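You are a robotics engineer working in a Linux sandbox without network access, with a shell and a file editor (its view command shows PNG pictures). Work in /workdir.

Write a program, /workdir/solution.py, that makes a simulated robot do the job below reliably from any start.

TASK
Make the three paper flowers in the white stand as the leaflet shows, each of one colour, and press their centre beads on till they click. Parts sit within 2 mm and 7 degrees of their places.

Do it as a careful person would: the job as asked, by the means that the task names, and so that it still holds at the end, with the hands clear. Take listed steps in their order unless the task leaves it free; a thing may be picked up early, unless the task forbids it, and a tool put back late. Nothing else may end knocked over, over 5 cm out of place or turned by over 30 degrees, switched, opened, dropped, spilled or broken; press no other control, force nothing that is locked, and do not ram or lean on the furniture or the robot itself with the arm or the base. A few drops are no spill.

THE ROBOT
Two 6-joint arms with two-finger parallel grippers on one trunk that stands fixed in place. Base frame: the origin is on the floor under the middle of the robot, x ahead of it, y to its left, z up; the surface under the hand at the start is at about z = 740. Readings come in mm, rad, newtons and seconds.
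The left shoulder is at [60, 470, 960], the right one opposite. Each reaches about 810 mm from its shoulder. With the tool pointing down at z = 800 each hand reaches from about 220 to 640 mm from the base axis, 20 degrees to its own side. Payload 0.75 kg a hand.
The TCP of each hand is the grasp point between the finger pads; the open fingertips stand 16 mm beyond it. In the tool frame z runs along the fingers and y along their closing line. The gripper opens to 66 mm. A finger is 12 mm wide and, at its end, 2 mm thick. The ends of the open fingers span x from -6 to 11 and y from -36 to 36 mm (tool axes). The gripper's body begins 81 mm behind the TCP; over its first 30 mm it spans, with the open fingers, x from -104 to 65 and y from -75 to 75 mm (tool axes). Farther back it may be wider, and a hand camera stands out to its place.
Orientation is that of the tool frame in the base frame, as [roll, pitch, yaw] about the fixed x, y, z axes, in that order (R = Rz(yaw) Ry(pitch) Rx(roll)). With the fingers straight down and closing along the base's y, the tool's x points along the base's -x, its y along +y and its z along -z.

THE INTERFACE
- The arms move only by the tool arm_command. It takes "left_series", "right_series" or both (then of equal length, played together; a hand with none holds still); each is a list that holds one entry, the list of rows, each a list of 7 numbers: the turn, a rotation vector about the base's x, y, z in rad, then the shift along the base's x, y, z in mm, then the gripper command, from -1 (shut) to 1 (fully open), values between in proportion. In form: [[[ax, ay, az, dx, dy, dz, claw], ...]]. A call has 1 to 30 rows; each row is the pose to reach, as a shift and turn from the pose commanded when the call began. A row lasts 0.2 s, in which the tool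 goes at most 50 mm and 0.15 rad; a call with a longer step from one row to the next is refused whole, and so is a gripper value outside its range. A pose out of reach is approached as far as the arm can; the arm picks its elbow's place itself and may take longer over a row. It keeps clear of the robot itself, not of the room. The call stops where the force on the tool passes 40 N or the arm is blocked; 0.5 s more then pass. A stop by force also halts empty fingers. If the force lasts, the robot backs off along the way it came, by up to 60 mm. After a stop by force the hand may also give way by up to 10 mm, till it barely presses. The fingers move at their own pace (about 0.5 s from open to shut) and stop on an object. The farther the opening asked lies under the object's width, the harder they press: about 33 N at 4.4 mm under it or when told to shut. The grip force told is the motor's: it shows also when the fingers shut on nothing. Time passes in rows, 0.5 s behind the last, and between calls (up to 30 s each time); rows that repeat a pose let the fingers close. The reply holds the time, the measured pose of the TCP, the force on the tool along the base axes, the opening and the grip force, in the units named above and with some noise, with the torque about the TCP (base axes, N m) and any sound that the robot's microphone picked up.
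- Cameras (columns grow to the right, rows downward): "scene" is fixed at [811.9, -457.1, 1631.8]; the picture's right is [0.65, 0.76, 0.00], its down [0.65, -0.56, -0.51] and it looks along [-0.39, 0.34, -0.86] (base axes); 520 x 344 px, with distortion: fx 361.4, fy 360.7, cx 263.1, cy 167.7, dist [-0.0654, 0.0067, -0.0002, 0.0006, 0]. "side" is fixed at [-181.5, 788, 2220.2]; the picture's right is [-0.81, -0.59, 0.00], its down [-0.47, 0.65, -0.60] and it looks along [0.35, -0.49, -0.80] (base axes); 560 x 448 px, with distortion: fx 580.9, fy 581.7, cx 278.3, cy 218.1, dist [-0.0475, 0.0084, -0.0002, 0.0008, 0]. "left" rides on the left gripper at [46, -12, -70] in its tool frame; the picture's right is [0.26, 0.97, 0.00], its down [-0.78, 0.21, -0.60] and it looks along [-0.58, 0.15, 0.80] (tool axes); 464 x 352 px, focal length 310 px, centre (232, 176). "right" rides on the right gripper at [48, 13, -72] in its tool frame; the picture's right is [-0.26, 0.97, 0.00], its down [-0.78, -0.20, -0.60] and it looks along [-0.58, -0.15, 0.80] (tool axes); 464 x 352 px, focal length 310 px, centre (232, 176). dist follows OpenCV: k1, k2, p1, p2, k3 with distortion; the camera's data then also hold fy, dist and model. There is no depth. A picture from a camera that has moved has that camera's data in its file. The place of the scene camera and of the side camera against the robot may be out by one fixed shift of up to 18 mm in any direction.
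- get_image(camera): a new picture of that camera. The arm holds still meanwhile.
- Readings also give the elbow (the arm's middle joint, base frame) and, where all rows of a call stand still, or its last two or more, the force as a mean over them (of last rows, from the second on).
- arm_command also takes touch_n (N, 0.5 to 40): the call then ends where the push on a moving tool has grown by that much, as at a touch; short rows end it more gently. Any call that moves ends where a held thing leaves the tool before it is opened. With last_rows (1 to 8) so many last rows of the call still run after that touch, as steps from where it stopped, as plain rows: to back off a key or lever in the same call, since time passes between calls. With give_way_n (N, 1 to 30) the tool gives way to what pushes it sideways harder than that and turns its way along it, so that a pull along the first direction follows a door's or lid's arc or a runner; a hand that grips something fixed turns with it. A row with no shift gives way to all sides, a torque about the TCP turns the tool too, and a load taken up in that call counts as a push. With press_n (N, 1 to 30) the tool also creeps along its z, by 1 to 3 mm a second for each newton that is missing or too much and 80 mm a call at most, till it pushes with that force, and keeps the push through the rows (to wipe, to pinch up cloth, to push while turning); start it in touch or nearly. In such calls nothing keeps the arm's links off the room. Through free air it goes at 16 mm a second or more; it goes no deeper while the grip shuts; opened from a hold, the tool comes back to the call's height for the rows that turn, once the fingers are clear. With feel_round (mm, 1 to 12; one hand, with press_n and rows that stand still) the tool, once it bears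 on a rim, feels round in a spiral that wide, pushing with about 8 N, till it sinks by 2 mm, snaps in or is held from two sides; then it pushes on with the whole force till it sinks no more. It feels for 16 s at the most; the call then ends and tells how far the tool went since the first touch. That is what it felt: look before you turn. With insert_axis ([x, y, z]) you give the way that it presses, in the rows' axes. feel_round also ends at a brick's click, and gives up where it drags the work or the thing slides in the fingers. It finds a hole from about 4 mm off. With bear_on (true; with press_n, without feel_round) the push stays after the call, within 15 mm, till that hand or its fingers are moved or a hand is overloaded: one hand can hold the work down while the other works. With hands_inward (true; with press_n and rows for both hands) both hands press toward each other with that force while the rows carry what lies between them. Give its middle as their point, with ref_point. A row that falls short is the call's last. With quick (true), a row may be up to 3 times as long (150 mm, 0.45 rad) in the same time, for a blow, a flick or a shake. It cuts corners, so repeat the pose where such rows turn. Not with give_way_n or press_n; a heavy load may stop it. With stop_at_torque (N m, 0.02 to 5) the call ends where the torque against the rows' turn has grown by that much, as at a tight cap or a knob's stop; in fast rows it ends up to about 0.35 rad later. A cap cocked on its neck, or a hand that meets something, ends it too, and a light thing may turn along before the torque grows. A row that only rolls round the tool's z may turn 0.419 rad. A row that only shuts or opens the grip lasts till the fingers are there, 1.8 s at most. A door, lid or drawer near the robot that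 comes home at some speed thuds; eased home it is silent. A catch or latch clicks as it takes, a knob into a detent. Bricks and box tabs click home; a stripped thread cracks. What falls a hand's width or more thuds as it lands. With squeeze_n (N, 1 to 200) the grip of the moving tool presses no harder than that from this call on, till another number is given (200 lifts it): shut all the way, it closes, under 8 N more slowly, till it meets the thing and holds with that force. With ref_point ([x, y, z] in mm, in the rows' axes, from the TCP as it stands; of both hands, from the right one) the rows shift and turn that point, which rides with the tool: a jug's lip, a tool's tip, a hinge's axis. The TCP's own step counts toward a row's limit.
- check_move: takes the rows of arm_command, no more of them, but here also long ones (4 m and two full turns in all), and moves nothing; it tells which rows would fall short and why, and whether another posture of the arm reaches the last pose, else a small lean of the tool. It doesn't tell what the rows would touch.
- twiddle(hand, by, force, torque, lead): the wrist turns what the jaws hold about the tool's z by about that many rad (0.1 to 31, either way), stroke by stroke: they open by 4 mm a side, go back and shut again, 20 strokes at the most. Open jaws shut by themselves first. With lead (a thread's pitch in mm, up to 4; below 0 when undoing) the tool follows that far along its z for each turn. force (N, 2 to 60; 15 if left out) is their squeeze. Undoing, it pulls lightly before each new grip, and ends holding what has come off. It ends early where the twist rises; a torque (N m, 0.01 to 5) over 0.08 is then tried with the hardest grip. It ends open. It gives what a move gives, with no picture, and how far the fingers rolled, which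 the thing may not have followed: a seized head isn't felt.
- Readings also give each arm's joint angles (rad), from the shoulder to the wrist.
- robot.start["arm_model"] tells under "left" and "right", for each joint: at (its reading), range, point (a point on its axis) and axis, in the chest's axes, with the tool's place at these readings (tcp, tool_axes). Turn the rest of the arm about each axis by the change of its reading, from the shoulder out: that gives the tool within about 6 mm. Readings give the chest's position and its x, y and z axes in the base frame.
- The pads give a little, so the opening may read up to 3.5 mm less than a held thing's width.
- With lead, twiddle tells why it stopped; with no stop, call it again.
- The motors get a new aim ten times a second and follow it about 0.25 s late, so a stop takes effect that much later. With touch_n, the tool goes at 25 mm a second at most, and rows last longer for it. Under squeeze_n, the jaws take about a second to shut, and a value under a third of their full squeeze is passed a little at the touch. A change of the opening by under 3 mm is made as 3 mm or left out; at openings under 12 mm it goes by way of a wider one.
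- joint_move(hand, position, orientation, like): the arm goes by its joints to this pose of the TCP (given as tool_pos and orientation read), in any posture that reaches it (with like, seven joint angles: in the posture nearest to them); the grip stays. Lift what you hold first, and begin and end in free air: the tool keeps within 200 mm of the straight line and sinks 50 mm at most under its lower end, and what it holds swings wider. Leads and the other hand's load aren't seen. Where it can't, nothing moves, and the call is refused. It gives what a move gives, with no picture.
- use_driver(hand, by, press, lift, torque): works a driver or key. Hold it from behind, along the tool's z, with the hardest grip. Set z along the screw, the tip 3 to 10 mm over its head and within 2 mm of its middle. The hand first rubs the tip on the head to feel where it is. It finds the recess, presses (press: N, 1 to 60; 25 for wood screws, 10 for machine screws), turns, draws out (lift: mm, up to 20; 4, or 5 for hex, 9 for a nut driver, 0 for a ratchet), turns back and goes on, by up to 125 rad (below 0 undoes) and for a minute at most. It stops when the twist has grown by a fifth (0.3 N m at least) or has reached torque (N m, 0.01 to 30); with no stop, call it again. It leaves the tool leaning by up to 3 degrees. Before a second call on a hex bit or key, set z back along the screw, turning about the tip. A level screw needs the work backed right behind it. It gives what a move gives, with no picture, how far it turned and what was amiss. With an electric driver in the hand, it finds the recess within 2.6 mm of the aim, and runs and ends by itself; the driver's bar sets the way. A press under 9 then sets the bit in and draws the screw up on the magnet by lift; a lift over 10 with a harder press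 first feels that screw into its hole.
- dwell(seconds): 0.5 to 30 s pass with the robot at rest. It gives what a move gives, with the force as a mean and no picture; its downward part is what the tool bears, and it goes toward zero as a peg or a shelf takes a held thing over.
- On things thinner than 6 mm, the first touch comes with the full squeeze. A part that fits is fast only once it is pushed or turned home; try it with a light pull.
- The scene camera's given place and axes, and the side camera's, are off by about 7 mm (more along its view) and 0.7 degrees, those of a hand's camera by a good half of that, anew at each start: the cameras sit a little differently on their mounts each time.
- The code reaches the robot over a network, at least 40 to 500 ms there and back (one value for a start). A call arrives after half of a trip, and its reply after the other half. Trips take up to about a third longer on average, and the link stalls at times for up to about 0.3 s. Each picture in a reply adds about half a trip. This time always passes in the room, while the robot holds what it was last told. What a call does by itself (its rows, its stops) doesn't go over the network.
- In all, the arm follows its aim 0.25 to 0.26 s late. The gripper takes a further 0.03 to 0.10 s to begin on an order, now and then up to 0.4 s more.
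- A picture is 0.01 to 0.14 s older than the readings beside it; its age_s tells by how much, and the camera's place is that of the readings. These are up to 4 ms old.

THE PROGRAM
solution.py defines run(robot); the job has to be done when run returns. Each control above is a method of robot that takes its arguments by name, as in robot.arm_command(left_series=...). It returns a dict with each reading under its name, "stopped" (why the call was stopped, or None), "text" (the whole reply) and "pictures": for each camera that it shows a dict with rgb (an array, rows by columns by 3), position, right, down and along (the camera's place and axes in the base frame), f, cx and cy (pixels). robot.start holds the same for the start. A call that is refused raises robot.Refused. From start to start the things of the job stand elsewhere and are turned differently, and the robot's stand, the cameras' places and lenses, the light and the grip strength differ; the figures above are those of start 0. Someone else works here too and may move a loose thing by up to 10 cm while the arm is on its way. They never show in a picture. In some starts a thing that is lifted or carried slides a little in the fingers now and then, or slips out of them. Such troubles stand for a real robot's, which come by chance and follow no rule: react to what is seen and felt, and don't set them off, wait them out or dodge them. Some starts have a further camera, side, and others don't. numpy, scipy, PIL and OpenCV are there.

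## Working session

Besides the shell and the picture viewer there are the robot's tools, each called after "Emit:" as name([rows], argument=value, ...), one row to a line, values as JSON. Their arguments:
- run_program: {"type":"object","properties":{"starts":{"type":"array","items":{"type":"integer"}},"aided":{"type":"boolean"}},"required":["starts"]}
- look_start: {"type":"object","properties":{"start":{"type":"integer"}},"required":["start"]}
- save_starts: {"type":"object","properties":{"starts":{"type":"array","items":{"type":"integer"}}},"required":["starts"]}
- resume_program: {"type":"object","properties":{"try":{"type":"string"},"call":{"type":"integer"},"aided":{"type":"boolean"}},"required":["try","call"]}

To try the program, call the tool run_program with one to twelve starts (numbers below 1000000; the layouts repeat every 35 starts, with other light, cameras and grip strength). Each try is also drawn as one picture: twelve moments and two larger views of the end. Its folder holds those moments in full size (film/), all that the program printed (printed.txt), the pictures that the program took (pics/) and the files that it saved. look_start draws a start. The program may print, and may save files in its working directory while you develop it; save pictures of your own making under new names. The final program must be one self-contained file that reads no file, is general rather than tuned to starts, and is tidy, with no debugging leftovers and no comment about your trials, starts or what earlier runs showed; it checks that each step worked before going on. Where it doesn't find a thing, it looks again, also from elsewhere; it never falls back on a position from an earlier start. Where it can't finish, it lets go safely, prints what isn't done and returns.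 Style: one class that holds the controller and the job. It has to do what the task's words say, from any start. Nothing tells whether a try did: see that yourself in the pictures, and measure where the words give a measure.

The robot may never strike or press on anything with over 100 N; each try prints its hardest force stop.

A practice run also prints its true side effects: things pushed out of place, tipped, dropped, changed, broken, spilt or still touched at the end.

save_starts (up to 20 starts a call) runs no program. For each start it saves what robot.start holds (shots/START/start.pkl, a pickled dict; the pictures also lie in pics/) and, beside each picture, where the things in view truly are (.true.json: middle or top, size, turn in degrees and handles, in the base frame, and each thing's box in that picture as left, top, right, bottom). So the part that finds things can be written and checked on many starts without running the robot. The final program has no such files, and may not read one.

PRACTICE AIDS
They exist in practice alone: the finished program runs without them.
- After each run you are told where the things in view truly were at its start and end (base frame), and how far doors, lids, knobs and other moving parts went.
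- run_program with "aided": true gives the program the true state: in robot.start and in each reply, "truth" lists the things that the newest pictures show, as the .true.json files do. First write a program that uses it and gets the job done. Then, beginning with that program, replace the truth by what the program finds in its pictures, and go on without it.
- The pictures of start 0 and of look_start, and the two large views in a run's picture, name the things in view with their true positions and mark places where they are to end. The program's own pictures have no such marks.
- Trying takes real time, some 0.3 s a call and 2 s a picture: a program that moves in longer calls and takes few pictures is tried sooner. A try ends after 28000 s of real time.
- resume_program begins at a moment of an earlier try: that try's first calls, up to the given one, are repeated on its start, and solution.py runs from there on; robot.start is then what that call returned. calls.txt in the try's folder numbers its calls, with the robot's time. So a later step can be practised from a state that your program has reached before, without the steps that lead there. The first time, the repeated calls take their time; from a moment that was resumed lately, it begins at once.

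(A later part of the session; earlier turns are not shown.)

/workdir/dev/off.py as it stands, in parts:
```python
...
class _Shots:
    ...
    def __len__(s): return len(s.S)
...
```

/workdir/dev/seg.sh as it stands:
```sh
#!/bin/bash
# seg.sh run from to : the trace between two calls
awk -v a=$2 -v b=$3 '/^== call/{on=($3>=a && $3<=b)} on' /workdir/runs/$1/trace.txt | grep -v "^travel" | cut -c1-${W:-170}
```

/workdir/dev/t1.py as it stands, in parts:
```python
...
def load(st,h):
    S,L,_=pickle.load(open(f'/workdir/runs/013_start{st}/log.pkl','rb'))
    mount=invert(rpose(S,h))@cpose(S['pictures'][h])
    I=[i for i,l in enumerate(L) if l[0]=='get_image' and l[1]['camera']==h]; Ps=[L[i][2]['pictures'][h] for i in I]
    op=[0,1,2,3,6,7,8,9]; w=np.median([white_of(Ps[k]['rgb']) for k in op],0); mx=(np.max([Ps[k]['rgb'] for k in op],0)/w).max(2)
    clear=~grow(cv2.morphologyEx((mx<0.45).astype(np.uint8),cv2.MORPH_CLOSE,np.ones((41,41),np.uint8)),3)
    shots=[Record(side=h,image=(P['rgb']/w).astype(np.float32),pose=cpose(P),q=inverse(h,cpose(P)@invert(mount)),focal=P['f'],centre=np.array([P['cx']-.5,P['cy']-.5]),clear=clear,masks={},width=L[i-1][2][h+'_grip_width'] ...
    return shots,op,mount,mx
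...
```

Emit:
run_program(starts=[180,181,182,183,184,185,186,187,188,189,190,191], aided=true)

```text
start 180: the program ran to its end; ended at 1445 s after 818 calls; force stops 0; side effects: none; picture: runs/036_start180/film.png
truly, at the start (base frame, mm): white flower stand middle [483.0, -32.0, 763.0], turned -5.0 degrees; moss card middle [332.0, -300.0, 757.0], turned -90.0 degrees; flower stem middle [535.0, -385.0, 811.0], turned -90.0 degrees; leaf collar middle [584.0, -180.0, 750.0], turned 69.0 degrees; large petal cup middle [440.0, 250.0, 754.0], turned -90.0 degrees; middle petal cup middle [574.0, 350.0, 754.0], turned 54.0 degrees; small petal cup middle [545.0, 75.0, 746.0], turned -175.0 degrees; flower stem middle [465.0, -385.0, 811.0], turned -90.0 degrees; leaf collar middle [465.0, -300.0, 752.0], turned -90.0 degrees; large petal cup middle [735.0, 286.0, 746.0], turned -178.0 degrees; middle petal cup middle [452.0, 142.0, 754.0], turned -63.0 degrees; small petal cup middle [352.0, 250.0, 754.0], turned -45.0 degrees; flower stem middle [395.0, -385.0, 811.0], turned -90.0 degrees; leaf collar middle [461.0, -159.0, 745.0], turned 42.0 degrees; large petal cup middle [317.0, 173.0, 754.0], turned -40.0 degrees; middle petal cup middle [528.0, 250.0, 754.0], turned -51.0 degrees
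truly, at the end (base frame, mm): white flower stand middle [483.0, -32.0, 763.0], turned -5.0 degrees; moss card middle [484.0, -33.0, 785.0], turned -5.0 degrees; flower stem middle [483.0, -32.0, 829.0], turned 85.0 degrees; leaf collar middle [553.0, -39.0, 852.0], turned 145.0 degrees; large petal cup middle [414.0, -26.0, 861.0], turned 1.0 degrees; middle petal cup middle [414.0, -26.0, 864.0], turned -35.0 degrees; small petal cup middle [414.0, -26.0, 867.0], turned 174.0 degrees; flower stem middle [553.0, -39.0, 811.0], turned 82.0 degrees; leaf collar middle [414.0, -26.0, 852.0], turned 151.0 degrees; large petal cup middle [483.0, -32.0, 879.0], turned 175.0 degrees; middle petal cup middle [482.0, -32.0, 882.0], turned -35.0 degrees; small petal cup middle [483.0, -33.0, 885.0], turned 115.0 degrees; flower stem middle [414.0, -26.0, 811.0], turned -17.0 degrees; leaf collar middle [483.0, -33.0, 870.0], turned -95.0 degrees; large petal cup middle [552.0, -38.0, 861.0], turned 55.0 degrees; middle petal cup middle [552.0, -39.0, 864.0], turned 25.0 degrees
skew middle pink -22
Trouble: the collar isn't where it was.
Trouble: the middle cup lay askew.
Trouble: the fingers missed the small cup.
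The three flowers are made.
calls 818 pics 180 clock 1445.0 real s 3104 cpu 122 MB 391

start 181: the program ran to its end; ended at 2016 s after 1059 calls; force stops 0; side effects: none; picture: runs/036_start181/film.png
truly, at the start (base frame, mm): white flower stand middle [433.0, 22.0, 763.0], turned -88.0 degrees; moss card middle [332.0, -250.0, 757.0], turned -90.0 degrees; flower stem middle [535.0, -335.0, 811.0], turned -90.0 degrees; leaf collar middle [551.0, -81.0, 744.0], turned -90.0 degrees; large petal cup middle [423.0, 368.0, 754.0], turned 162.0 degrees; middle petal cup middle [327.0, 409.0, 754.0], turned 171.0 degrees; small petal cup middle [572.0, 133.0, 746.0], turned 156.0 degrees; flower stem middle [465.0, -335.0, 811.0], turned -90.0 degrees; leaf collar middle [465.0, -250.0, 752.0], turned -90.0 degrees; large petal cup middle [642.0, 325.0, 746.0], turned 107.0 degrees; middle petal cup middle [300.0, 220.0, 754.0], turned 161.0 degrees; small petal cup middle [348.0, 310.0, 754.0], turned -47.0 degrees; flower stem middle [395.0, -335.0, 811.0], turned -90.0 degrees; leaf collar middle [333.0, -56.0, 744.0], turned 62.0 degrees; large petal cup middle [320.0, 110.0, 746.0], turned 19.0 degrees; middle petal cup middle [524.0, 306.0, 754.0], turned -53.0 degrees
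truly, at the end (base frame, mm): white flower stand middle [432.0, 20.0, 763.0], turned -88.0 degrees; moss card middle [431.0, 20.0, 785.0], turned 92.0 degrees; flower stem middle [432.0, 20.0, 829.0], turned -12.0 degrees; leaf collar middle [434.0, -49.0, 852.0], turned -59.0 degrees; large petal cup middle [431.0, 90.0, 861.0], turned 92.0 degrees; middle petal cup middle [430.0, 90.0, 864.0], turned 63.0 degrees; small petal cup middle [430.0, 90.0, 867.0], turned 152.0 degrees; flower stem middle [434.0, -50.0, 811.0], turned -29.0 degrees; leaf collar middle [432.0, 20.0, 870.0], turned 121.0 degrees; large petal cup middle [432.0, 20.0, 879.0], turned 92.0 degrees; middle petal cup middle [432.0, 20.0, 882.0], turned 2.0 degrees; small petal cup middle [431.0, 20.0, 885.0], turned 92.0 degrees; flower stem middle [430.0, 90.0, 811.0], turned 2.0 degrees; leaf collar middle [430.0, 91.0, 852.0], turned 62.0 degrees; large petal cup middle [434.0, -49.0, 861.0], turned -28.0 degrees; middle petal cup middle [433.0, -49.0, 864.0], turned -179.0 degrees
skew middle yellow -12
Trouble: the middle cup lay askew.
Trouble: the bead doesn't find the pin.
Trouble: the right arm stopped (stopped in row 3 (right hand): the held thing left the tool; the commanded pos
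The three flowers are made.
calls 1059 pics 223 clock 2015.6 real s 4001 cpu 156 MB 369

start 182: the program ran to its end; ended at 1720 s after 894 calls; force stops 0; side effects: none; picture: runs/036_start182/film.png
truly, at the start (base frame, mm): white flower stand middle [415.0, -24.0, 763.0], turned -158.0 degrees; moss card middle [382.0, -300.0, 757.0], turned -90.0 degrees; flower stem middle [585.0, -385.0, 811.0], turned -90.0 degrees; leaf collar middle [749.0, -329.0, 744.0], turned -81.0 degrees; large petal cup middle [499.0, 250.0, 754.0], turned -87.0 degrees; middle petal cup middle [381.0, 349.0, 754.0], turned -139.0 degrees; small petal cup middle [613.0, 192.0, 754.0], turned 103.0 degrees; flower stem middle [515.0, -385.0, 811.0], turned -90.0 degrees; leaf collar middle [515.0, -300.0, 752.0], turned -90.0 degrees; large petal cup middle [582.0, 337.0, 754.0], turned -76.0 degrees; middle petal cup middle [498.0, 132.0, 754.0], turned -66.0 degrees; small petal cup middle [411.0, 245.0, 754.0], turned -42.0 degrees; flower stem middle [445.0, -385.0, 811.0], turned -90.0 degrees; leaf collar middle [462.0, -207.0, 752.0], turned 67.0 degrees; large petal cup middle [354.0, 134.0, 749.0], turned 89.0 degrees; middle petal cup middle [587.0, 255.0, 754.0], turned -48.0 degrees
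truly, at the end (base frame, mm): white flower stand middle [414.0, -25.0, 763.0], turned -158.0 degrees; moss card middle [414.0, -24.0, 785.0], turned 22.0 degrees; flower stem middle [414.0, -25.0, 829.0], turned 92.0 degrees; leaf collar middle [413.0, -25.0, 870.0], turned -9.0 degrees; large petal cup middle [479.0, 1.0, 861.0], turned -37.0 degrees; middle petal cup middle [479.0, 1.0, 864.0], turned -7.0 degrees; small petal cup middle [479.0, 1.0, 867.0], turned 23.0 degrees; flower stem middle [349.0, -51.0, 811.0], turned -49.0 degrees; leaf collar middle [479.0, 1.0, 852.0], turned -8.0 degrees; large petal cup middle [414.0, -26.0, 879.0], turned -39.0 degrees; middle petal cup middle [414.0, -26.0, 882.0], turned -69.0 degrees; small petal cup middle [414.0, -25.0, 885.0], turned 81.0 degrees; flower stem middle [479.0, 0.0, 811.0], turned -22.0 degrees; leaf collar middle [349.0, -52.0, 852.0], turned 59.0 degrees; large petal cup middle [349.0, -52.0, 861.0], turned -90.0 degrees; middle petal cup middle [349.0, -52.0, 864.0], turned -63.0 degrees
skew middle purple -22
Trouble: the collar isn't where it was.
Trouble: the middle cup lay askew.
Trouble: the fingers missed the middle cup.
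The three flowers are made.
calls 894 pics 199 clock 1720.3 real s 3283 cpu 125 MB 368

start 183: the program ran to its end; ended at 1659 s after 922 calls; force stops 0; side effects: none; picture: runs/036_start183/film.png
truly, at the start (base frame, mm): white flower stand middle [497.0, -19.0, 763.0], turned 70.0 degrees; moss card middle [382.0, -300.0, 757.0], turned -90.0 degrees; flower stem middle [585.0, -385.0, 811.0], turned -90.0 degrees; leaf collar middle [637.0, -299.0, 749.0], turned -20.0 degrees; large petal cup middle [387.0, 171.0, 755.0], turned -103.0 degrees; middle petal cup middle [380.0, 358.0, 754.0], turned -90.0 degrees; small petal cup middle [635.0, 164.0, 751.0], turned -92.0 degrees; flower stem middle [515.0, -385.0, 811.0], turned -90.0 degrees; leaf collar middle [516.0, -257.0, 752.0], turned -105.0 degrees; large petal cup middle [738.0, 305.0, 746.0], turned 156.0 degrees; middle petal cup middle [505.0, 141.0, 754.0], turned -39.0 degrees; small petal cup middle [402.0, 250.0, 754.0], turned -45.0 degrees; flower stem middle [445.0, -385.0, 811.0], turned -90.0 degrees; leaf collar middle [374.0, -135.0, 744.0], turned 25.0 degrees; large petal cup middle [340.0, 66.0, 746.0], turned -151.0 degrees; middle petal cup middle [578.0, 250.0, 754.0], turned -51.0 degrees
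truly, at the end (base frame, mm): white flower stand middle [497.0, -19.0, 763.0], turned 70.0 degrees; moss card middle [497.0, -19.0, 785.0], turned 70.0 degrees; flower stem middle [496.0, -19.0, 829.0], turned -20.0 degrees; leaf collar middle [497.0, -19.0, 870.0], turned 100.0 degrees; large petal cup middle [521.0, 46.0, 861.0], turned 11.0 degrees; middle petal cup middle [520.0, 46.0, 864.0], turned 40.0 degrees; small petal cup middle [521.0, 46.0, 867.0], turned -169.0 degrees; leaf collar middle [472.0, -85.0, 852.0], turned -140.0 degrees; large petal cup middle [496.0, -19.0, 879.0], turned 130.0 degrees; middle petal cup middle [497.0, -18.0, 882.0], turned -20.0 degrees; small petal cup middle [496.0, -18.0, 885.0], turned 11.0 degrees; flower stem middle [520.0, 47.0, 811.0], turned 14.0 degrees; leaf collar middle [521.0, 46.0, 852.0], turned -18.0 degrees; large petal cup middle [472.0, -85.0, 861.0], turned -170.0 degrees; middle petal cup middle [472.0, -85.0, 864.0], turned -19.0 degrees; small petal cup middle [472.0, -85.0, 867.0], turned -50.0 degrees
skew middle pink 20
Trouble: the fingers don't get round the small cup.
Trouble: the small cup sits badly in the fingers.
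Trouble: the right arm stopped (stopped in row 8 (right hand): the held thing left the tool; the commanded pos
The three flowers are made.
calls 922 pics 194 clock 1659.3 real s 3239 cpu 168 MB 397

start 184: the program ran to its end; ended at 2267 s after 1027 calls; force stops 0; side effects: none; picture: runs/036_start184/film.png
truly, at the start (base frame, mm): white flower stand middle [428.0, -23.0, 763.0], turned 175.0 degrees; moss card middle [382.0, -300.0, 757.0], turned -90.0 degrees; flower stem middle [585.0, -385.0, 811.0], turned -90.0 degrees; leaf collar middle [754.0, -302.0, 744.0], turned -107.0 degrees; large petal cup middle [370.0, 154.0, 754.0], turned -143.0 degrees; middle petal cup middle [340.0, 354.0, 749.0], turned -147.0 degrees; small petal cup middle [684.0, 266.0, 746.0], turned -21.0 degrees; flower stem middle [515.0, -385.0, 811.0], turned -90.0 degrees; leaf collar middle [515.0, -300.0, 752.0], turned -90.0 degrees; large petal cup middle [578.0, 332.0, 754.0], turned -79.0 degrees; middle petal cup middle [355.0, 72.0, 746.0], turned 171.0 degrees; small petal cup middle [402.0, 250.0, 754.0], turned -45.0 degrees; flower stem middle [445.0, -385.0, 811.0], turned -90.0 degrees; leaf collar middle [455.0, -141.0, 744.0], turned 137.0 degrees; large petal cup middle [619.0, 67.0, 746.0], turned 107.0 degrees; middle petal cup middle [578.0, 250.0, 754.0], turned -51.0 degrees
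truly, at the end (base frame, mm): white flower stand middle [428.0, -23.0, 763.0], turned 175.0 degrees; moss card middle [429.0, -23.0, 785.0], turned -4.0 degrees; flower stem middle [428.0, -23.0, 829.0], turned 100.0 degrees; leaf collar middle [429.0, -24.0, 870.0], turned 25.0 degrees; large petal cup middle [359.0, -18.0, 861.0], turned -72.0 degrees; middle petal cup middle [359.0, -18.0, 864.0], turned -105.0 degrees; small petal cup middle [359.0, -17.0, 867.0], turned -68.0 degrees; flower stem middle [498.0, -29.0, 811.0], turned 88.0 degrees; leaf collar middle [358.0, -17.0, 852.0], turned 139.0 degrees; large petal cup middle [431.0, 43.0, 748.0], turned 35.0 degrees; middle petal cup middle [441.0, 59.0, 751.0], turned 92.0 degrees; small petal cup middle [405.0, 56.0, 749.0], turned -45.0 degrees; flower stem middle [358.0, -17.0, 811.0], turned 123.0 degrees; leaf collar middle [498.0, -29.0, 852.0], turned 29.0 degrees; large petal cup middle [498.0, -29.0, 861.0], turned 119.0 degrees; middle petal cup middle [498.0, -30.0, 864.0], turned -151.0 degrees
skew small pink 10
Trouble: the large cup isn't where it was.
Trouble: the large cup isn't where it was.
Trouble: the right arm stopped (stopped in row 4 (right hand): the held thing left the tool; the commanded pos
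calls 1027 pics 240 clock 2266.6 real s 4099 cpu 350 MB 375
Not done: the large cup of the yellow flower.

start 185: the program ran to its end; ended at 1789 s after 939 calls; force stops 0; side effects: none; picture: runs/036_start185/film.png
truly, at the start (base frame, mm): white flower stand middle [481.0, 64.0, 763.0], turned 66.0 degrees; moss card middle [332.0, -200.0, 757.0], turned -90.0 degrees; flower stem middle [535.0, -285.0, 811.0], turned -90.0 degrees; leaf collar middle [578.0, -213.0, 752.0], turned 120.0 degrees; large petal cup middle [440.0, 350.0, 754.0], turned -90.0 degrees; middle petal cup middle [316.0, 424.0, 754.0], turned 124.0 degrees; small petal cup middle [530.0, 228.0, 754.0], turned 173.0 degrees; flower stem middle [465.0, -285.0, 811.0], turned -90.0 degrees; leaf collar middle [488.0, -193.0, 752.0], turned -94.0 degrees; large petal cup middle [592.0, 439.0, 749.0], turned 178.0 degrees; middle petal cup middle [304.0, 156.0, 746.0], turned 111.0 degrees; small petal cup middle [352.0, 350.0, 754.0], turned -45.0 degrees; flower stem middle [395.0, -285.0, 811.0], turned -90.0 degrees; leaf collar middle [395.0, -200.0, 752.0], turned -90.0 degrees; large petal cup middle [419.0, 266.0, 755.0], turned 116.0 degrees; middle petal cup middle [528.0, 350.0, 754.0], turned -51.0 degrees
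truly, at the end (base frame, mm): white flower stand middle [480.0, 63.0, 763.0], turned 66.0 degrees; moss card middle [480.0, 62.0, 785.0], turned 66.0 degrees; flower stem middle [480.0, 63.0, 829.0], turned -38.0 degrees; leaf collar middle [452.0, 0.0, 852.0], turned 156.0 degrees; large petal cup middle [508.0, 127.0, 861.0], turned 6.0 degrees; middle petal cup middle [508.0, 127.0, 864.0], turned -144.0 degrees; small petal cup middle [508.0, 127.0, 867.0], turned -174.0 degrees; flower stem middle [451.0, -1.0, 811.0], turned -23.0 degrees; leaf collar middle [480.0, 63.0, 870.0], turned 33.0 degrees; large petal cup middle [480.0, 63.0, 879.0], turned 124.0 degrees; middle petal cup middle [480.0, 64.0, 882.0], turned 36.0 degrees; small petal cup middle [480.0, 63.0, 885.0], turned 65.0 degrees; flower stem middle [508.0, 126.0, 811.0], turned 21.0 degrees; leaf collar middle [509.0, 127.0, 852.0], turned 96.0 degrees; large petal cup middle [451.0, 0.0, 861.0], turned -174.0 degrees; middle petal cup middle [451.0, 0.0, 864.0], turned 37.0 degrees
skew middle yellow 10
Trouble: the middle cup lay askew.
The three flowers are made.
calls 939 pics 212 clock 1788.9 real s 3625 cpu 163 MB 387

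start 186: the program ran to its end; ended at 1454 s after 805 calls; force stops 0; side effects: none; picture: runs/036_start186/film.png
truly, at the start (base frame, mm): white flower stand middle [412.0, 3.0, 763.0], turned -172.0 degrees; moss card middle [339.0, -253.0, 757.0], turned -89.0 degrees; flower stem middle [543.0, -335.0, 811.0], turned -89.0 degrees; leaf collar middle [581.0, -249.0, 752.0], turned -158.0 degrees; large petal cup middle [440.0, 300.0, 754.0], turned -90.0 degrees; middle petal cup middle [331.0, 412.0, 754.0], turned 55.0 degrees; small petal cup middle [563.0, 390.0, 754.0], turned -5.0 degrees; flower stem middle [473.0, -336.0, 811.0], turned -89.0 degrees; leaf collar middle [458.0, -238.0, 752.0], turned -137.0 degrees; large petal cup middle [621.0, 253.0, 746.0], turned 164.0 degrees; middle petal cup middle [413.0, 239.0, 754.0], turned 177.0 degrees; small petal cup middle [352.0, 300.0, 754.0], turned -45.0 degrees; flower stem middle [403.0, -337.0, 811.0], turned -89.0 degrees; leaf collar middle [456.0, -120.0, 749.0], turned -179.0 degrees; large petal cup middle [337.0, 215.0, 755.0], turned -77.0 degrees; middle petal cup middle [528.0, 300.0, 754.0], turned -51.0 degrees
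truly, at the end (base frame, mm): white flower stand middle [412.0, 3.0, 763.0], turned -172.0 degrees; moss card middle [413.0, 3.0, 785.0], turned 8.0 degrees; flower stem middle [412.0, 3.0, 829.0], turned 97.0 degrees; leaf collar middle [411.0, 3.0, 870.0], turned -142.0 degrees; large petal cup middle [481.0, 13.0, 861.0], turned -52.0 degrees; middle petal cup middle [481.0, 12.0, 864.0], turned 158.0 degrees; small petal cup middle [481.0, 12.0, 867.0], turned 69.0 degrees; flower stem middle [342.0, -7.0, 811.0], turned 126.0 degrees; leaf collar middle [343.0, -6.0, 852.0], turned 112.0 degrees; large petal cup middle [412.0, 2.0, 879.0], turned 128.0 degrees; middle petal cup middle [412.0, 3.0, 882.0], turned -81.0 degrees; small petal cup middle [412.0, 2.0, 885.0], turned 129.0 degrees; flower stem middle [481.0, 12.0, 811.0], turned -21.0 degrees; leaf collar middle [481.0, 12.0, 852.0], turned 98.0 degrees; large petal cup middle [343.0, -6.0, 861.0], turned -38.0 degrees; middle petal cup middle [343.0, -7.0, 864.0], turned 97.0 degrees
skew middle purple -22
Trouble: the middle cup lay askew.
Trouble: the right arm stopped (stopped in row 7 (right hand): the held thing left the tool; the commanded pos
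The three flowers are made.
calls 805 pics 185 clock 1453.7 real s 2907 cpu 127 MB 391

start 187: the program ran to its end; ended at 1848 s after 981 calls; force stops 0; side effects: none; picture: runs/036_start187/film.png
truly, at the start (base frame, mm): white flower stand middle [436.0, -79.0, 763.0], turned 43.0 degrees; moss card middle [332.0, -350.0, 757.0], turned -90.0 degrees; flower stem middle [535.0, -435.0, 811.0], turned -90.0 degrees; leaf collar middle [715.0, -424.0, 744.0], turned 82.0 degrees; large petal cup middle [448.0, 204.0, 754.0], turned -89.0 degrees; middle petal cup middle [319.0, 309.0, 754.0], turned 133.0 degrees; small petal cup middle [680.0, 240.0, 746.0], turned -97.0 degrees; flower stem middle [465.0, -435.0, 811.0], turned -90.0 degrees; leaf collar middle [587.0, -158.0, 744.0], turned -20.0 degrees; large petal cup middle [535.0, 287.0, 754.0], turned -78.0 degrees; middle petal cup middle [463.0, 91.0, 754.0], turned 13.0 degrees; small petal cup middle [360.0, 203.0, 754.0], turned -44.0 degrees; flower stem middle [395.0, -435.0, 811.0], turned -90.0 degrees; leaf collar middle [395.0, -350.0, 752.0], turned -90.0 degrees; large petal cup middle [323.0, 112.0, 754.0], turned 36.0 degrees; middle petal cup middle [536.0, 205.0, 754.0], turned -50.0 degrees
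truly, at the end (base frame, mm): white flower stand middle [435.0, -80.0, 763.0], turned 43.0 degrees; moss card middle [435.0, -81.0, 785.0], turned -137.0 degrees; flower stem middle [435.0, -80.0, 829.0], turned -33.0 degrees; leaf collar middle [435.0, -80.0, 870.0], turned 72.0 degrees; large petal cup middle [486.0, -32.0, 861.0], turned -17.0 degrees; middle petal cup middle [487.0, -32.0, 864.0], turned -107.0 degrees; small petal cup middle [486.0, -32.0, 867.0], turned -137.0 degrees; flower stem middle [384.0, -129.0, 811.0], turned -66.0 degrees; leaf collar middle [384.0, -128.0, 852.0], turned -52.0 degrees; large petal cup middle [435.0, -80.0, 879.0], turned -18.0 degrees; middle petal cup middle [435.0, -80.0, 882.0], turned 72.0 degrees; small petal cup middle [435.0, -81.0, 885.0], turned 42.0 degrees; flower stem middle [486.0, -33.0, 811.0], turned -2.0 degrees; leaf collar middle [487.0, -32.0, 852.0], turned -167.0 degrees; large petal cup middle [383.0, -128.0, 861.0], turned 158.0 degrees; middle petal cup middle [384.0, -129.0, 864.0], turned 8.0 degrees
skew small purple 20
Trouble: the large cup missed the pin.
Trouble: the small cup lay askew.
Trouble: the bead sits badly in the fingers.
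The three flowers are made.
calls 981 pics 204 clock 1848.2 real s 3731 cpu 145 MB 380

start 188: the program ran to its end; ended at 2511 s after 1408 calls; force stops 0; side effects: fl middle0 on the floor; fl small0 on the floor; picture: runs/036_start188/film.png
truly, at the start (base frame, mm): white flower stand middle [480.0, -75.0, 763.0], turned -90.0 degrees; moss card middle [371.0, -353.0, 757.0], turned -90.0 degrees; flower stem middle [575.0, -437.0, 811.0], turned -90.0 degrees; leaf collar middle [571.0, -322.0, 752.0], turned 96.0 degrees; large petal cup middle [488.0, 244.0, 754.0], turned -19.0 degrees; middle petal cup middle [402.0, 282.0, 754.0], turned -73.0 degrees; small petal cup middle [668.0, 231.0, 746.0], turned 179.0 degrees; flower stem middle [505.0, -437.0, 811.0], turned -90.0 degrees; leaf collar middle [463.0, -295.0, 752.0], turned -23.0 degrees; large petal cup middle [619.0, 109.0, 754.0], turned 67.0 degrees; middle petal cup middle [584.0, 9.0, 746.0], turned 145.0 degrees; small petal cup middle [402.0, 200.0, 754.0], turned -45.0 degrees; flower stem middle [435.0, -438.0, 811.0], turned -90.0 degrees; leaf collar middle [617.0, -157.0, 744.0], turned 92.0 degrees; large petal cup middle [430.0, 84.0, 754.0], turned -169.0 degrees; middle petal cup middle [578.0, 200.0, 754.0], turned -51.0 degrees
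truly, at the end (base frame, mm): white flower stand middle [479.0, -74.0, 763.0], turned -90.0 degrees; moss card middle [479.0, -75.0, 785.0], turned 90.0 degrees; flower stem middle [480.0, -75.0, 829.0], turned -30.0 degrees; leaf collar middle [480.0, -144.0, 852.0], turned -60.0 degrees; large petal cup middle [479.0, -5.0, 861.0], turned -90.0 degrees; middle petal cup middle [63.0, 623.0, 6.0], turned 91.0 degrees; small petal cup middle [-243.0, 792.0, 6.0], turned -55.0 degrees; flower stem middle [479.0, -4.0, 811.0], turned 1.0 degrees; leaf collar middle [479.0, -4.0, 852.0], turned -60.0 degrees; large petal cup middle [480.0, -75.0, 879.0], turned 30.0 degrees; middle petal cup middle [480.0, -75.0, 882.0], turned 119.0 degrees; small petal cup middle [401.0, 200.0, 754.0], turned -45.0 degrees; flower stem middle [480.0, -144.0, 811.0], turned -29.0 degrees; leaf collar middle [480.0, -74.0, 870.0], turned 120.0 degrees; large petal cup middle [480.0, -145.0, 861.0], turned -90.0 degrees; middle petal cup middle [480.0, -145.0, 864.0], turned -60.0 degrees
skew small purple -12
Trouble: a pink middle cup isn't seen.
Trouble: a pink middle cup isn't seen.
Trouble: a pink middle cup isn't seen.
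Traceback (most recent call last):
calls 1408 pics 493 clock 2511.4 real s 4381 cpu 262 MB 391

start 189: the program ran to its end; ended at 2501 s after 1292 calls; force stops 0; side effects: none; picture: runs/036_start189/film.png
truly, at the start (base frame, mm): white flower stand middle [466.0, 80.0, 763.0], turned -24.0 degrees; moss card middle [332.0, -200.0, 757.0], turned -90.0 degrees; flower stem middle [535.0, -285.0, 811.0], turned -90.0 degrees; leaf collar middle [698.0, -227.0, 744.0], turned 96.0 degrees; large petal cup middle [441.0, 371.0, 755.0], turned -95.0 degrees; middle petal cup middle [308.0, 427.0, 754.0], turned -17.0 degrees; small petal cup middle [525.0, 243.0, 754.0], turned 27.0 degrees; flower stem middle [465.0, -285.0, 811.0], turned -90.0 degrees; leaf collar middle [459.0, -40.0, 744.0], turned 170.0 degrees; large petal cup middle [528.0, 432.0, 754.0], turned -79.0 degrees; middle petal cup middle [391.0, 276.0, 754.0], turned 38.0 degrees; small petal cup middle [352.0, 350.0, 754.0], turned -45.0 degrees; flower stem middle [395.0, -285.0, 811.0], turned -90.0 degrees; leaf collar middle [483.0, -166.0, 752.0], turned -31.0 degrees; large petal cup middle [311.0, 254.0, 754.0], turned 153.0 degrees; middle petal cup middle [528.0, 350.0, 754.0], turned -51.0 degrees
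truly, at the end (base frame, mm): white flower stand middle [466.0, 77.0, 763.0], turned -24.0 degrees; moss card middle [465.0, 78.0, 785.0], turned -23.0 degrees; flower stem middle [466.0, 77.0, 829.0], turned 59.0 degrees; leaf collar middle [466.0, 77.0, 870.0], turned 116.0 degrees; large petal cup middle [403.0, 106.0, 861.0], turned 38.0 degrees; middle petal cup middle [401.0, 106.0, 864.0], turned 15.0 degrees; small petal cup middle [401.0, 106.0, 867.0], turned 39.0 degrees; flower stem middle [529.0, 49.0, 811.0], turned 7.0 degrees; leaf collar middle [530.0, 48.0, 852.0], turned 134.0 degrees; large petal cup middle [466.0, 77.0, 879.0], turned -95.0 degrees; middle petal cup middle [466.0, 77.0, 882.0], turned 118.0 degrees; small petal cup middle [464.0, 78.0, 886.0], turned 149.0 degrees; flower stem middle [402.0, 106.0, 811.0], turned 4.0 degrees; leaf collar middle [402.0, 106.0, 852.0], turned -114.0 degrees; large petal cup middle [530.0, 48.0, 861.0], turned -76.0 degrees; middle petal cup middle [530.0, 49.0, 864.0], turned 8.0 degrees
skew middle purple -22
Trouble: a green collar isn't seen.
Trouble: a green collar isn't seen.
Trouble: a green collar isn't seen.
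Traceback (most recent call last):
calls 1292 pics 307 clock 2500.6 real s 4494 cpu 168 MB 391

start 190: the program ran to its end; ended at 1733 s after 976 calls; force stops 0; side effects: none; picture: runs/036_start190/film.png
truly, at the start (base frame, mm): white flower stand middle [492.0, -53.0, 763.0], turned -157.0 degrees; moss card middle [382.0, -300.0, 757.0], turned -90.0 degrees; flower stem middle [585.0, -385.0, 811.0], turned -90.0 degrees; leaf collar middle [676.0, -337.0, 744.0], turned 23.0 degrees; large petal cup middle [494.0, 251.0, 754.0], turned -88.0 degrees; middle petal cup middle [421.0, 357.0, 754.0], turned -39.0 degrees; small petal cup middle [647.0, 189.0, 748.0], turned -91.0 degrees; flower stem middle [515.0, -385.0, 811.0], turned -90.0 degrees; leaf collar middle [515.0, -300.0, 752.0], turned -90.0 degrees; large petal cup middle [580.0, 336.0, 754.0], turned -77.0 degrees; middle petal cup middle [536.0, 185.0, 754.0], turned -73.0 degrees; small petal cup middle [406.0, 249.0, 754.0], turned -43.0 degrees; flower stem middle [445.0, -385.0, 811.0], turned -90.0 degrees; leaf collar middle [445.0, -300.0, 752.0], turned -90.0 degrees; large petal cup middle [341.0, 113.0, 748.0], turned 169.0 degrees; middle petal cup middle [582.0, 254.0, 754.0], turned -49.0 degrees
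truly, at the end (base frame, mm): white flower stand middle [490.0, -55.0, 763.0], turned -157.0 degrees; moss card middle [490.0, -55.0, 785.0], turned 22.0 degrees; flower stem middle [490.0, -55.0, 829.0], turned -62.0 degrees; leaf collar middle [490.0, -55.0, 870.0], turned 54.0 degrees; large petal cup middle [554.0, -28.0, 861.0], turned 161.0 degrees; middle petal cup middle [555.0, -28.0, 864.0], turned 71.0 degrees; small petal cup middle [555.0, -28.0, 867.0], turned -154.0 degrees; flower stem middle [426.0, -82.0, 811.0], turned -35.0 degrees; leaf collar middle [427.0, -82.0, 852.0], turned -125.0 degrees; large petal cup middle [490.0, -55.0, 879.0], turned 144.0 degrees; middle petal cup middle [490.0, -55.0, 882.0], turned -7.0 degrees; small petal cup middle [490.0, -55.0, 885.0], turned 23.0 degrees; flower stem middle [555.0, -28.0, 811.0], turned 16.0 degrees; leaf collar middle [554.0, -28.0, 852.0], turned 124.0 degrees; large petal cup middle [426.0, -81.0, 861.0], turned -97.0 degrees; middle petal cup middle [427.0, -82.0, 864.0], turned -7.0 degrees
skew small pink -22
Trouble: the small cup lay askew.
Trouble: the small cup missed the pin.
Trouble: the bead doesn't find the pin.
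The three flowers are made.
calls 976 pics 193 clock 1732.6 real s 3672 cpu 155 MB 373

start 191: the program ran to its end; ended at 2010 s after 996 calls; force stops 0; side effects: none; picture: runs/036_start191/film.png
truly, at the start (base frame, mm): white flower stand middle [414.0, 78.0, 763.0], turned 81.0 degrees; moss card middle [382.0, -200.0, 757.0], turned -90.0 degrees; flower stem middle [585.0, -285.0, 811.0], turned -90.0 degrees; leaf collar middle [705.0, -223.0, 744.0], turned 82.0 degrees; large petal cup middle [490.0, 350.0, 754.0], turned -90.0 degrees; middle petal cup middle [432.0, 460.0, 754.0], turned 78.0 degrees; small petal cup middle [649.0, 231.0, 746.0], turned 167.0 degrees; flower stem middle [515.0, -285.0, 811.0], turned -90.0 degrees; leaf collar middle [515.0, -200.0, 752.0], turned -90.0 degrees; large petal cup middle [578.0, 432.0, 754.0], turned -79.0 degrees; middle petal cup middle [490.0, 268.0, 754.0], turned -62.0 degrees; small petal cup middle [402.0, 350.0, 754.0], turned -45.0 degrees; flower stem middle [445.0, -285.0, 811.0], turned -90.0 degrees; leaf collar middle [445.0, -200.0, 752.0], turned -90.0 degrees; large petal cup middle [393.0, 243.0, 754.0], turned -9.0 degrees; middle petal cup middle [578.0, 350.0, 754.0], turned -51.0 degrees
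truly, at the end (base frame, mm): white flower stand middle [414.0, 76.0, 763.0], turned 81.0 degrees; moss card middle [415.0, 76.0, 785.0], turned 81.0 degrees; flower stem middle [415.0, 77.0, 829.0], turned -160.0 degrees; leaf collar middle [415.0, 79.0, 870.0], turned 110.0 degrees; large petal cup middle [425.0, 143.0, 861.0], turned -142.0 degrees; middle petal cup middle [425.0, 144.0, 864.0], turned -9.0 degrees; small petal cup middle [424.0, 144.0, 867.0], turned -158.0 degrees; flower stem middle [403.0, 7.0, 811.0], turned -10.0 degrees; leaf collar middle [403.0, 7.0, 852.0], turned -117.0 degrees; large petal cup middle [415.0, 79.0, 880.0], turned -160.0 degrees; middle petal cup middle [415.0, 79.0, 882.0], turned -9.0 degrees; small petal cup middle [415.0, 80.0, 885.0], turned 20.0 degrees; flower stem middle [425.0, 144.0, 811.0], turned 35.0 degrees; leaf collar middle [424.0, 144.0, 852.0], turned -115.0 degrees; large petal cup middle [403.0, 7.0, 861.0], turned 153.0 degrees; middle petal cup middle [403.0, 7.0, 864.0], turned -54.0 degrees
skew middle pink -22
Trouble: the bead doesn't find the pin.
Trouble: the bead missed the pin.
Trouble: the left arm stopped (stopped in row 1 (left hand): the held thing left the tool; the commanded pose 
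The three flowers are made.
calls 996 pics 198 clock 2010.0 real s 3915 cpu 159 MB 390
```

```bash
cd /workdir; cat > dev/judge.py <<'EOF'
import sys,glob,re,pickle,numpy as np
for d in sorted(glob.glob('/workdir/runs/%s_start*'%sys.argv[1])):
    L=pickle.load(open(d+'/log.pkl','rb'))[1]
    seen={}
    for n,k,r in L:
        if isinstance(r,dict):
            for t in r.get('truth',[]): seen[t.get('id',t['name'])]=t
    print(d.split('/')[-1], [ (l[9:40]) for l in open(d+'/trace.txt').read().split('\n') if l.startswith('Trouble')].__len__(), list(seen)[:3])
    break
EOF
python3 dev/judge.py 036; cat dev/tr.py; for s in 184 188 189; do echo == $s; grep -E "^(Trouble|== call|A [a-z]+ )" runs/036_start$s/trace.txt | awk '/^== call/{last=$0; next} {print last " | " $0}' | cut -c1-150 | uniq | head -40; done
```

```text
036_start180 3 ['white flower stand', 'moss card', 'flower stem']
"""tr.py run name-substring [from to]: the truth of some things over time, when it changes"""
import pickle,sys,numpy as np
L=pickle.load(open(f'/workdir/runs/{sys.argv[1]}/log.pkl','rb'))[1]
seen=[]
a,b=(int(sys.argv[3]),int(sys.argv[4])) if len(sys.argv)>3 else (0,10**9)
for i,(n,k,r) in enumerate(L):
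    if not isinstance(r,dict) or not r.get('truth'): continue
    for t in r['truth']:
        if any(w in t['name'] for w in sys.argv[2].split(',')):
            v=np.r_[t['centre'],t.get('yaw',0),t.get('tilt',0)]
            if not any(nm==t['name'] and np.abs(v-w).max()<1.1 for nm,w in seen):
                seen.append((t['name'],v))
                if a<=i+1<=b: print(i+1,t['name'],v.round(1).tolist(),t.get('foot_top_z'))
== 184
== call 568 t 1142 small pink | Trouble: the small cup lay askew.
== call 655 t 1312 small yellow | Trouble: the small cup isn't in its place.
== call 670 t 1337 middle yellow | Trouble: the middle cup isn't in its place.
== call 682 t 1356 large yellow | Trouble: the large cup isn't in its place.
== call 710 t 1434 large yellow | Trouble: the large cup isn't where it was.
== call 714 t 1452 large yellow | Trouble: the large cup isn't where it was.
== call 717 t 1458 large yellow | Trouble: the large cup isn't where it was.
== call 741 t 1535 large yellow | Trouble: the large cup isn't where it was.
== call 744 t 1551 large yellow | Trouble: the large cup isn't where it was.
== call 754 t 1574 large yellow | Trouble: the large cup isn't where it was.
== call 772 t 1633 large yellow | Trouble: the large cup isn't where it was.
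== call 776 t 1655 large yellow | Trouble: the large cup isn't where it was.
== call 779 t 1662 large yellow | Trouble: the large cup isn't where it was.
== call 804 t 1740 large yellow | Trouble: the large cup isn't where it was.
== call 807 t 1770 large yellow | Trouble: the large cup isn't where it was.
== call 817 t 1807 large yellow | Trouble: the large cup isn't where it was.
== call 926 t 2078 bead pink | Trouble: the right arm stopped (stopped in row 4 (right hand): the held thing left the tool; the commanded pose is now 
== 188
== call 76 t 145 stem pink | Trouble: the fingers don't get round the middle cup.
== call 233 t 479 collar purple | Trouble: the collar isn't where it was.
== call 601 t 1160 small pink | Trouble: the small cup isn't in its place.
== call 617 t 1187 middle pink | Trouble: the middle cup isn't in its place.
== call 634 t 1227 middle pink | Trouble: a pink middle cup isn't seen.
== call 689 t 1326 middle pink | Trouble: a pink middle cup isn't seen.
== call 738 t 1406 middle pink | Trouble: a pink middle cup isn't seen.
== call 787 t 1485 middle pink | Trouble: a pink middle cup isn't seen.
== call 836 t 1564 middle pink | Trouble: a pink middle cup isn't seen.
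== call 885 t 1644 middle pink | Trouble: a pink middle cup isn't seen.
== call 935 t 1726 middle pink | Trouble: a pink middle cup isn't seen.
== call 984 t 1805 middle pink | Trouble: a pink middle cup isn't seen.
== call 1033 t 1885 middle pink | Trouble: a pink middle cup isn't seen.
== call 1082 t 1964 middle pink | Trouble: a pink middle cup isn't seen.
== call 1131 t 2044 middle pink | Trouble: a pink middle cup isn't seen.
== call 1180 t 2124 middle pink | Trouble: a pink middle cup isn't seen.
== call 1229 t 2203 middle pink | Trouble: a pink middle cup isn't seen.
== call 1278 t 2282 middle pink | Trouble: a pink middle cup isn't seen.
== call 1327 t 2364 middle pink | Trouble: a pink middle cup isn't seen.
== 189
== call 117 t 245 stem pink | Trouble: the stem missed its hole.
== call 607 t 1193 middle purple | Trouble: the left arm stopped (stopped in row 2 (left hand): the held thing left the tool; the commanded pose is no
== call 624 t 1229 middle purple | Trouble: the middle cup lay askew.
== call 706 t 1373 small pink | Trouble: the small cup lay askew.
== call 865 t 1671 bead purple | Trouble: the bead missed the pin.
== call 905 t 1773 bead purple | Trouble: the bead doesn't find the pin.
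== call 1040 t 2036 bead yellow | Trouble: the left arm stopped (stopped in row 8 (left hand): the held thing left the tool; the commanded pose is now
== call 1061 t 2065 bead yellow | Trouble: the bead isn't in its place.
== call 1077 t 2096 small yellow | Trouble: the small cup lay askew.
== call 1092 t 2127 small yellow | Trouble: the small cup isn't in its place.
== call 1107 t 2156 middle yellow | Trouble: the middle cup isn't in its place.
== call 1121 t 2188 large yellow | Trouble: the large cup isn't in its place.
== call 1134 t 2211 collar yellow | Trouble: the collar isn't in its place.
== call 1151 t 2252 collar yellow | Trouble: a green collar isn't seen.
== call 1201 t 2342 collar yellow | Trouble: a green collar isn't seen.
== call 1248 t 2423 collar yellow | Trouble: a green collar isn't seen.
```

```bash
cd /workdir; W=150 dev/seg.sh 036_start188 572 620; python3 dev/tr.py 036_start188 petal 540 640
```

```text
== call 579 t 1123 small pink
   pic 136 call 581 left peek
load small moved [-0.  -0.1  0. ] turn [-0.  0. -0.] miss 0.048 shown 0.89 29.0
pin score 0.97
sight [-0.3 -0.2  0. ]
depth 3.8
  lowered 7 [0.9 0.1 0.4]
  lowered 4 [-0.2  0.2 -1.1]
   pic 137 call 590 left over_pin
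through 163 0.77 [-1.1 -0.1  0. ]
  lowered 2 [ 0.2 -0.2 -0.3]
  lowered 0 [-0.   0.1 -0.6]
  lowered -2 [ 0.5 -0.2  1.6]
  lowered -4.5 [-0.3  0.5 -1.8]
   pic 138 call 597 left went_in
load hidden
   pic 139 call 598 left check_threaded
pin score 0.99
== call 601 t 1160 small pink
   pic 140 call 602 left close_views
pin score 0.0
lean pink None
   pic 141 call 604 left views_of
pin score 0.0
lean pink None
   pic 142 call 608 left views_of
pin score 0.0
lean pink None
   pic 143 call 611 right views_of
   pic 144 call 613 right views_of
   pic 145 call 615 right views_of
   pic 146 call 617 right views_of
rim [12.2 19.5] 11.9
stand [475.4, -72.6, 787.0] tilt 0.0 az 0 yaw 90.5 True
Trouble: the small cup isn't in its place.
== call 617 t 1187 middle pink
   pic 147 call 620 right views_of
pin score 1.0
lean pink [-0.1 -0.1  0. ]
petals middle pink spin -29.9 plain 0.91 False
   pic 148 call 623 right views_of
pin score 0.99
lean pink [ 0.9 -0.6  0. ]
petals middle pink spin 29.9 plain 0.90 False
   pic 149 call 625 right views_of
   pic 150 call 627 right views_of
  [628] heard: thud
   pic 151 call 629 right views_of
  [630] heard: thud, thud
   pic 152 call 632 right views_of
rim [ 5.  26.7] 11.7
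rim [ 4.1 32.9] 11.4
rim [ 4.7 21.9] 3.9
rim [22.8  3.8] 3.4
stand [474.0, -74.0, 787.0] tilt 0.0 az 0 yaw 89.6 False
Trouble: the middle cup isn't in its place.
541 middle petal cup [514.0, 129.0, 947.0, -167.0, 25.0] [929.0, 965.0]
542 middle petal cup [441.0, -114.0, 922.0, 120.0, 0.0] [915.0, 928.0]
544 middle petal cup [484.0, -69.0, 902.0, 121.0, 1.0] [895.0, 909.0]
545 middle petal cup [481.0, -74.0, 905.0, 120.0, 1.0] [899.0, 912.0]
547 middle petal cup [481.0, -74.0, 907.0, 120.0, 0.0] [901.0, 914.0]
548 middle petal cup [480.0, -73.0, 900.0, 120.0, 1.0] [894.0, 907.0]
551 middle petal cup [481.0, -74.0, 903.0, 120.0, 0.0] [897.0, 910.0]
554 middle petal cup [480.0, -74.0, 898.0, 120.0, 1.0] [891.0, 905.0]
556 middle petal cup [481.0, -75.0, 900.0, 120.0, 1.0] [893.0, 907.0]
558 middle petal cup [480.0, -75.0, 896.0, 120.0, 1.0] [890.0, 903.0]
560 middle petal cup [479.0, -75.0, 890.0, 120.0, 0.0] [884.0, 897.0]
565 middle petal cup [480.0, -75.0, 882.0, 120.0, 0.0] [876.0, 889.0]
578 small petal cup [668.0, 231.0, 780.0, 179.0, 2.0] [773.0, 786.0]
580 small petal cup [434.0, 13.0, 915.0, 150.0, 2.0] [908.0, 921.0]
582 small petal cup [480.0, -3.0, 888.0, 150.0, 2.0] [881.0, 894.0]
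583 small petal cup [480.0, -3.0, 885.0, 150.0, 2.0] [878.0, 891.0]
584 small petal cup [480.0, -6.0, 888.0, 150.0, 2.0] [882.0, 895.0]
585 small petal cup [481.0, -5.0, 886.0, 151.0, 1.0] [879.0, 892.0]
587 small petal cup [480.0, -5.0, 881.0, 151.0, 1.0] [875.0, 888.0]
591 small petal cup [479.0, -5.0, 883.0, 151.0, 1.0] [876.0, 889.0]
592 small petal cup [478.0, -4.0, 878.0, 150.0, 1.0] [872.0, 884.0]
593 small petal cup [478.0, -5.0, 881.0, 150.0, 1.0] [875.0, 887.0]
596 small petal cup [478.0, -4.0, 873.0, 151.0, 1.0] [867.0, 879.0]
599 middle petal cup [478.0, -5.0, 864.0, 119.0, 3.0] [857.0, 872.0]
599 small petal cup [477.0, -4.0, 867.0, 150.0, 3.0] [860.0, 874.0]
600 middle petal cup [477.0, -4.0, 872.0, 119.0, 2.0] [865.0, 880.0]
600 small petal cup [477.0, -4.0, 875.0, 150.0, 2.0] [868.0, 882.0]
601 middle petal cup [476.0, -4.0, 889.0, 118.0, 2.0] [882.0, 897.0]
601 small petal cup [476.0, -4.0, 892.0, 149.0, 2.0] [885.0, 899.0]
603 middle petal cup [481.0, 7.0, 883.0, 132.0, 7.0] [874.0, 893.0]
603 small petal cup [481.0, 7.0, 886.0, 163.0, 7.0] [878.0, 894.0]
605 middle petal cup [481.0, 16.0, 916.0, -9.0, 58.0] [890.0, 942.0]
605 small petal cup [476.0, 23.0, 911.0, 15.0, 42.0] [892.0, 929.0]
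606 middle petal cup [464.0, 6.0, 894.0, -166.0, 12.0] [882.0, 906.0]
606 small petal cup [471.0, 3.0, 900.0, -139.0, 30.0] [884.0, 916.0]
609 middle petal cup [295.0, 445.0, 1059.0, -76.0, 31.0] [1039.0, 1080.0]
609 small petal cup [299.0, 454.0, 1059.0, -53.0, 13.0] [1048.0, 1069.0]
621 middle petal cup [294.0, 446.0, 1059.0, -76.0, 29.0] [1039.0, 1078.0]
621 small petal cup [297.0, 455.0, 1058.0, -53.0, 12.0] [1048.0, 1068.0]
628 middle petal cup [224.0, 574.0, 755.0, -55.0, 35.0] [736.0, 774.0]
628 small petal cup [113.0, 731.0, 499.0, -108.0, 43.0] [482.0, 516.0]
629 middle petal cup [124.0, 579.0, 606.0, -120.0, 98.0] [582.0, 631.0]
629 small petal cup [61.0, 820.0, 19.0, -167.0, 67.0] [0.0, 37.0]
630 middle petal cup [63.0, 623.0, 6.0, 91.0, 0.0] [0.0, 13.0]
630 small petal cup [-243.0, 792.0, 6.0, -55.0, 0.0] [0.0, 12.0]
```

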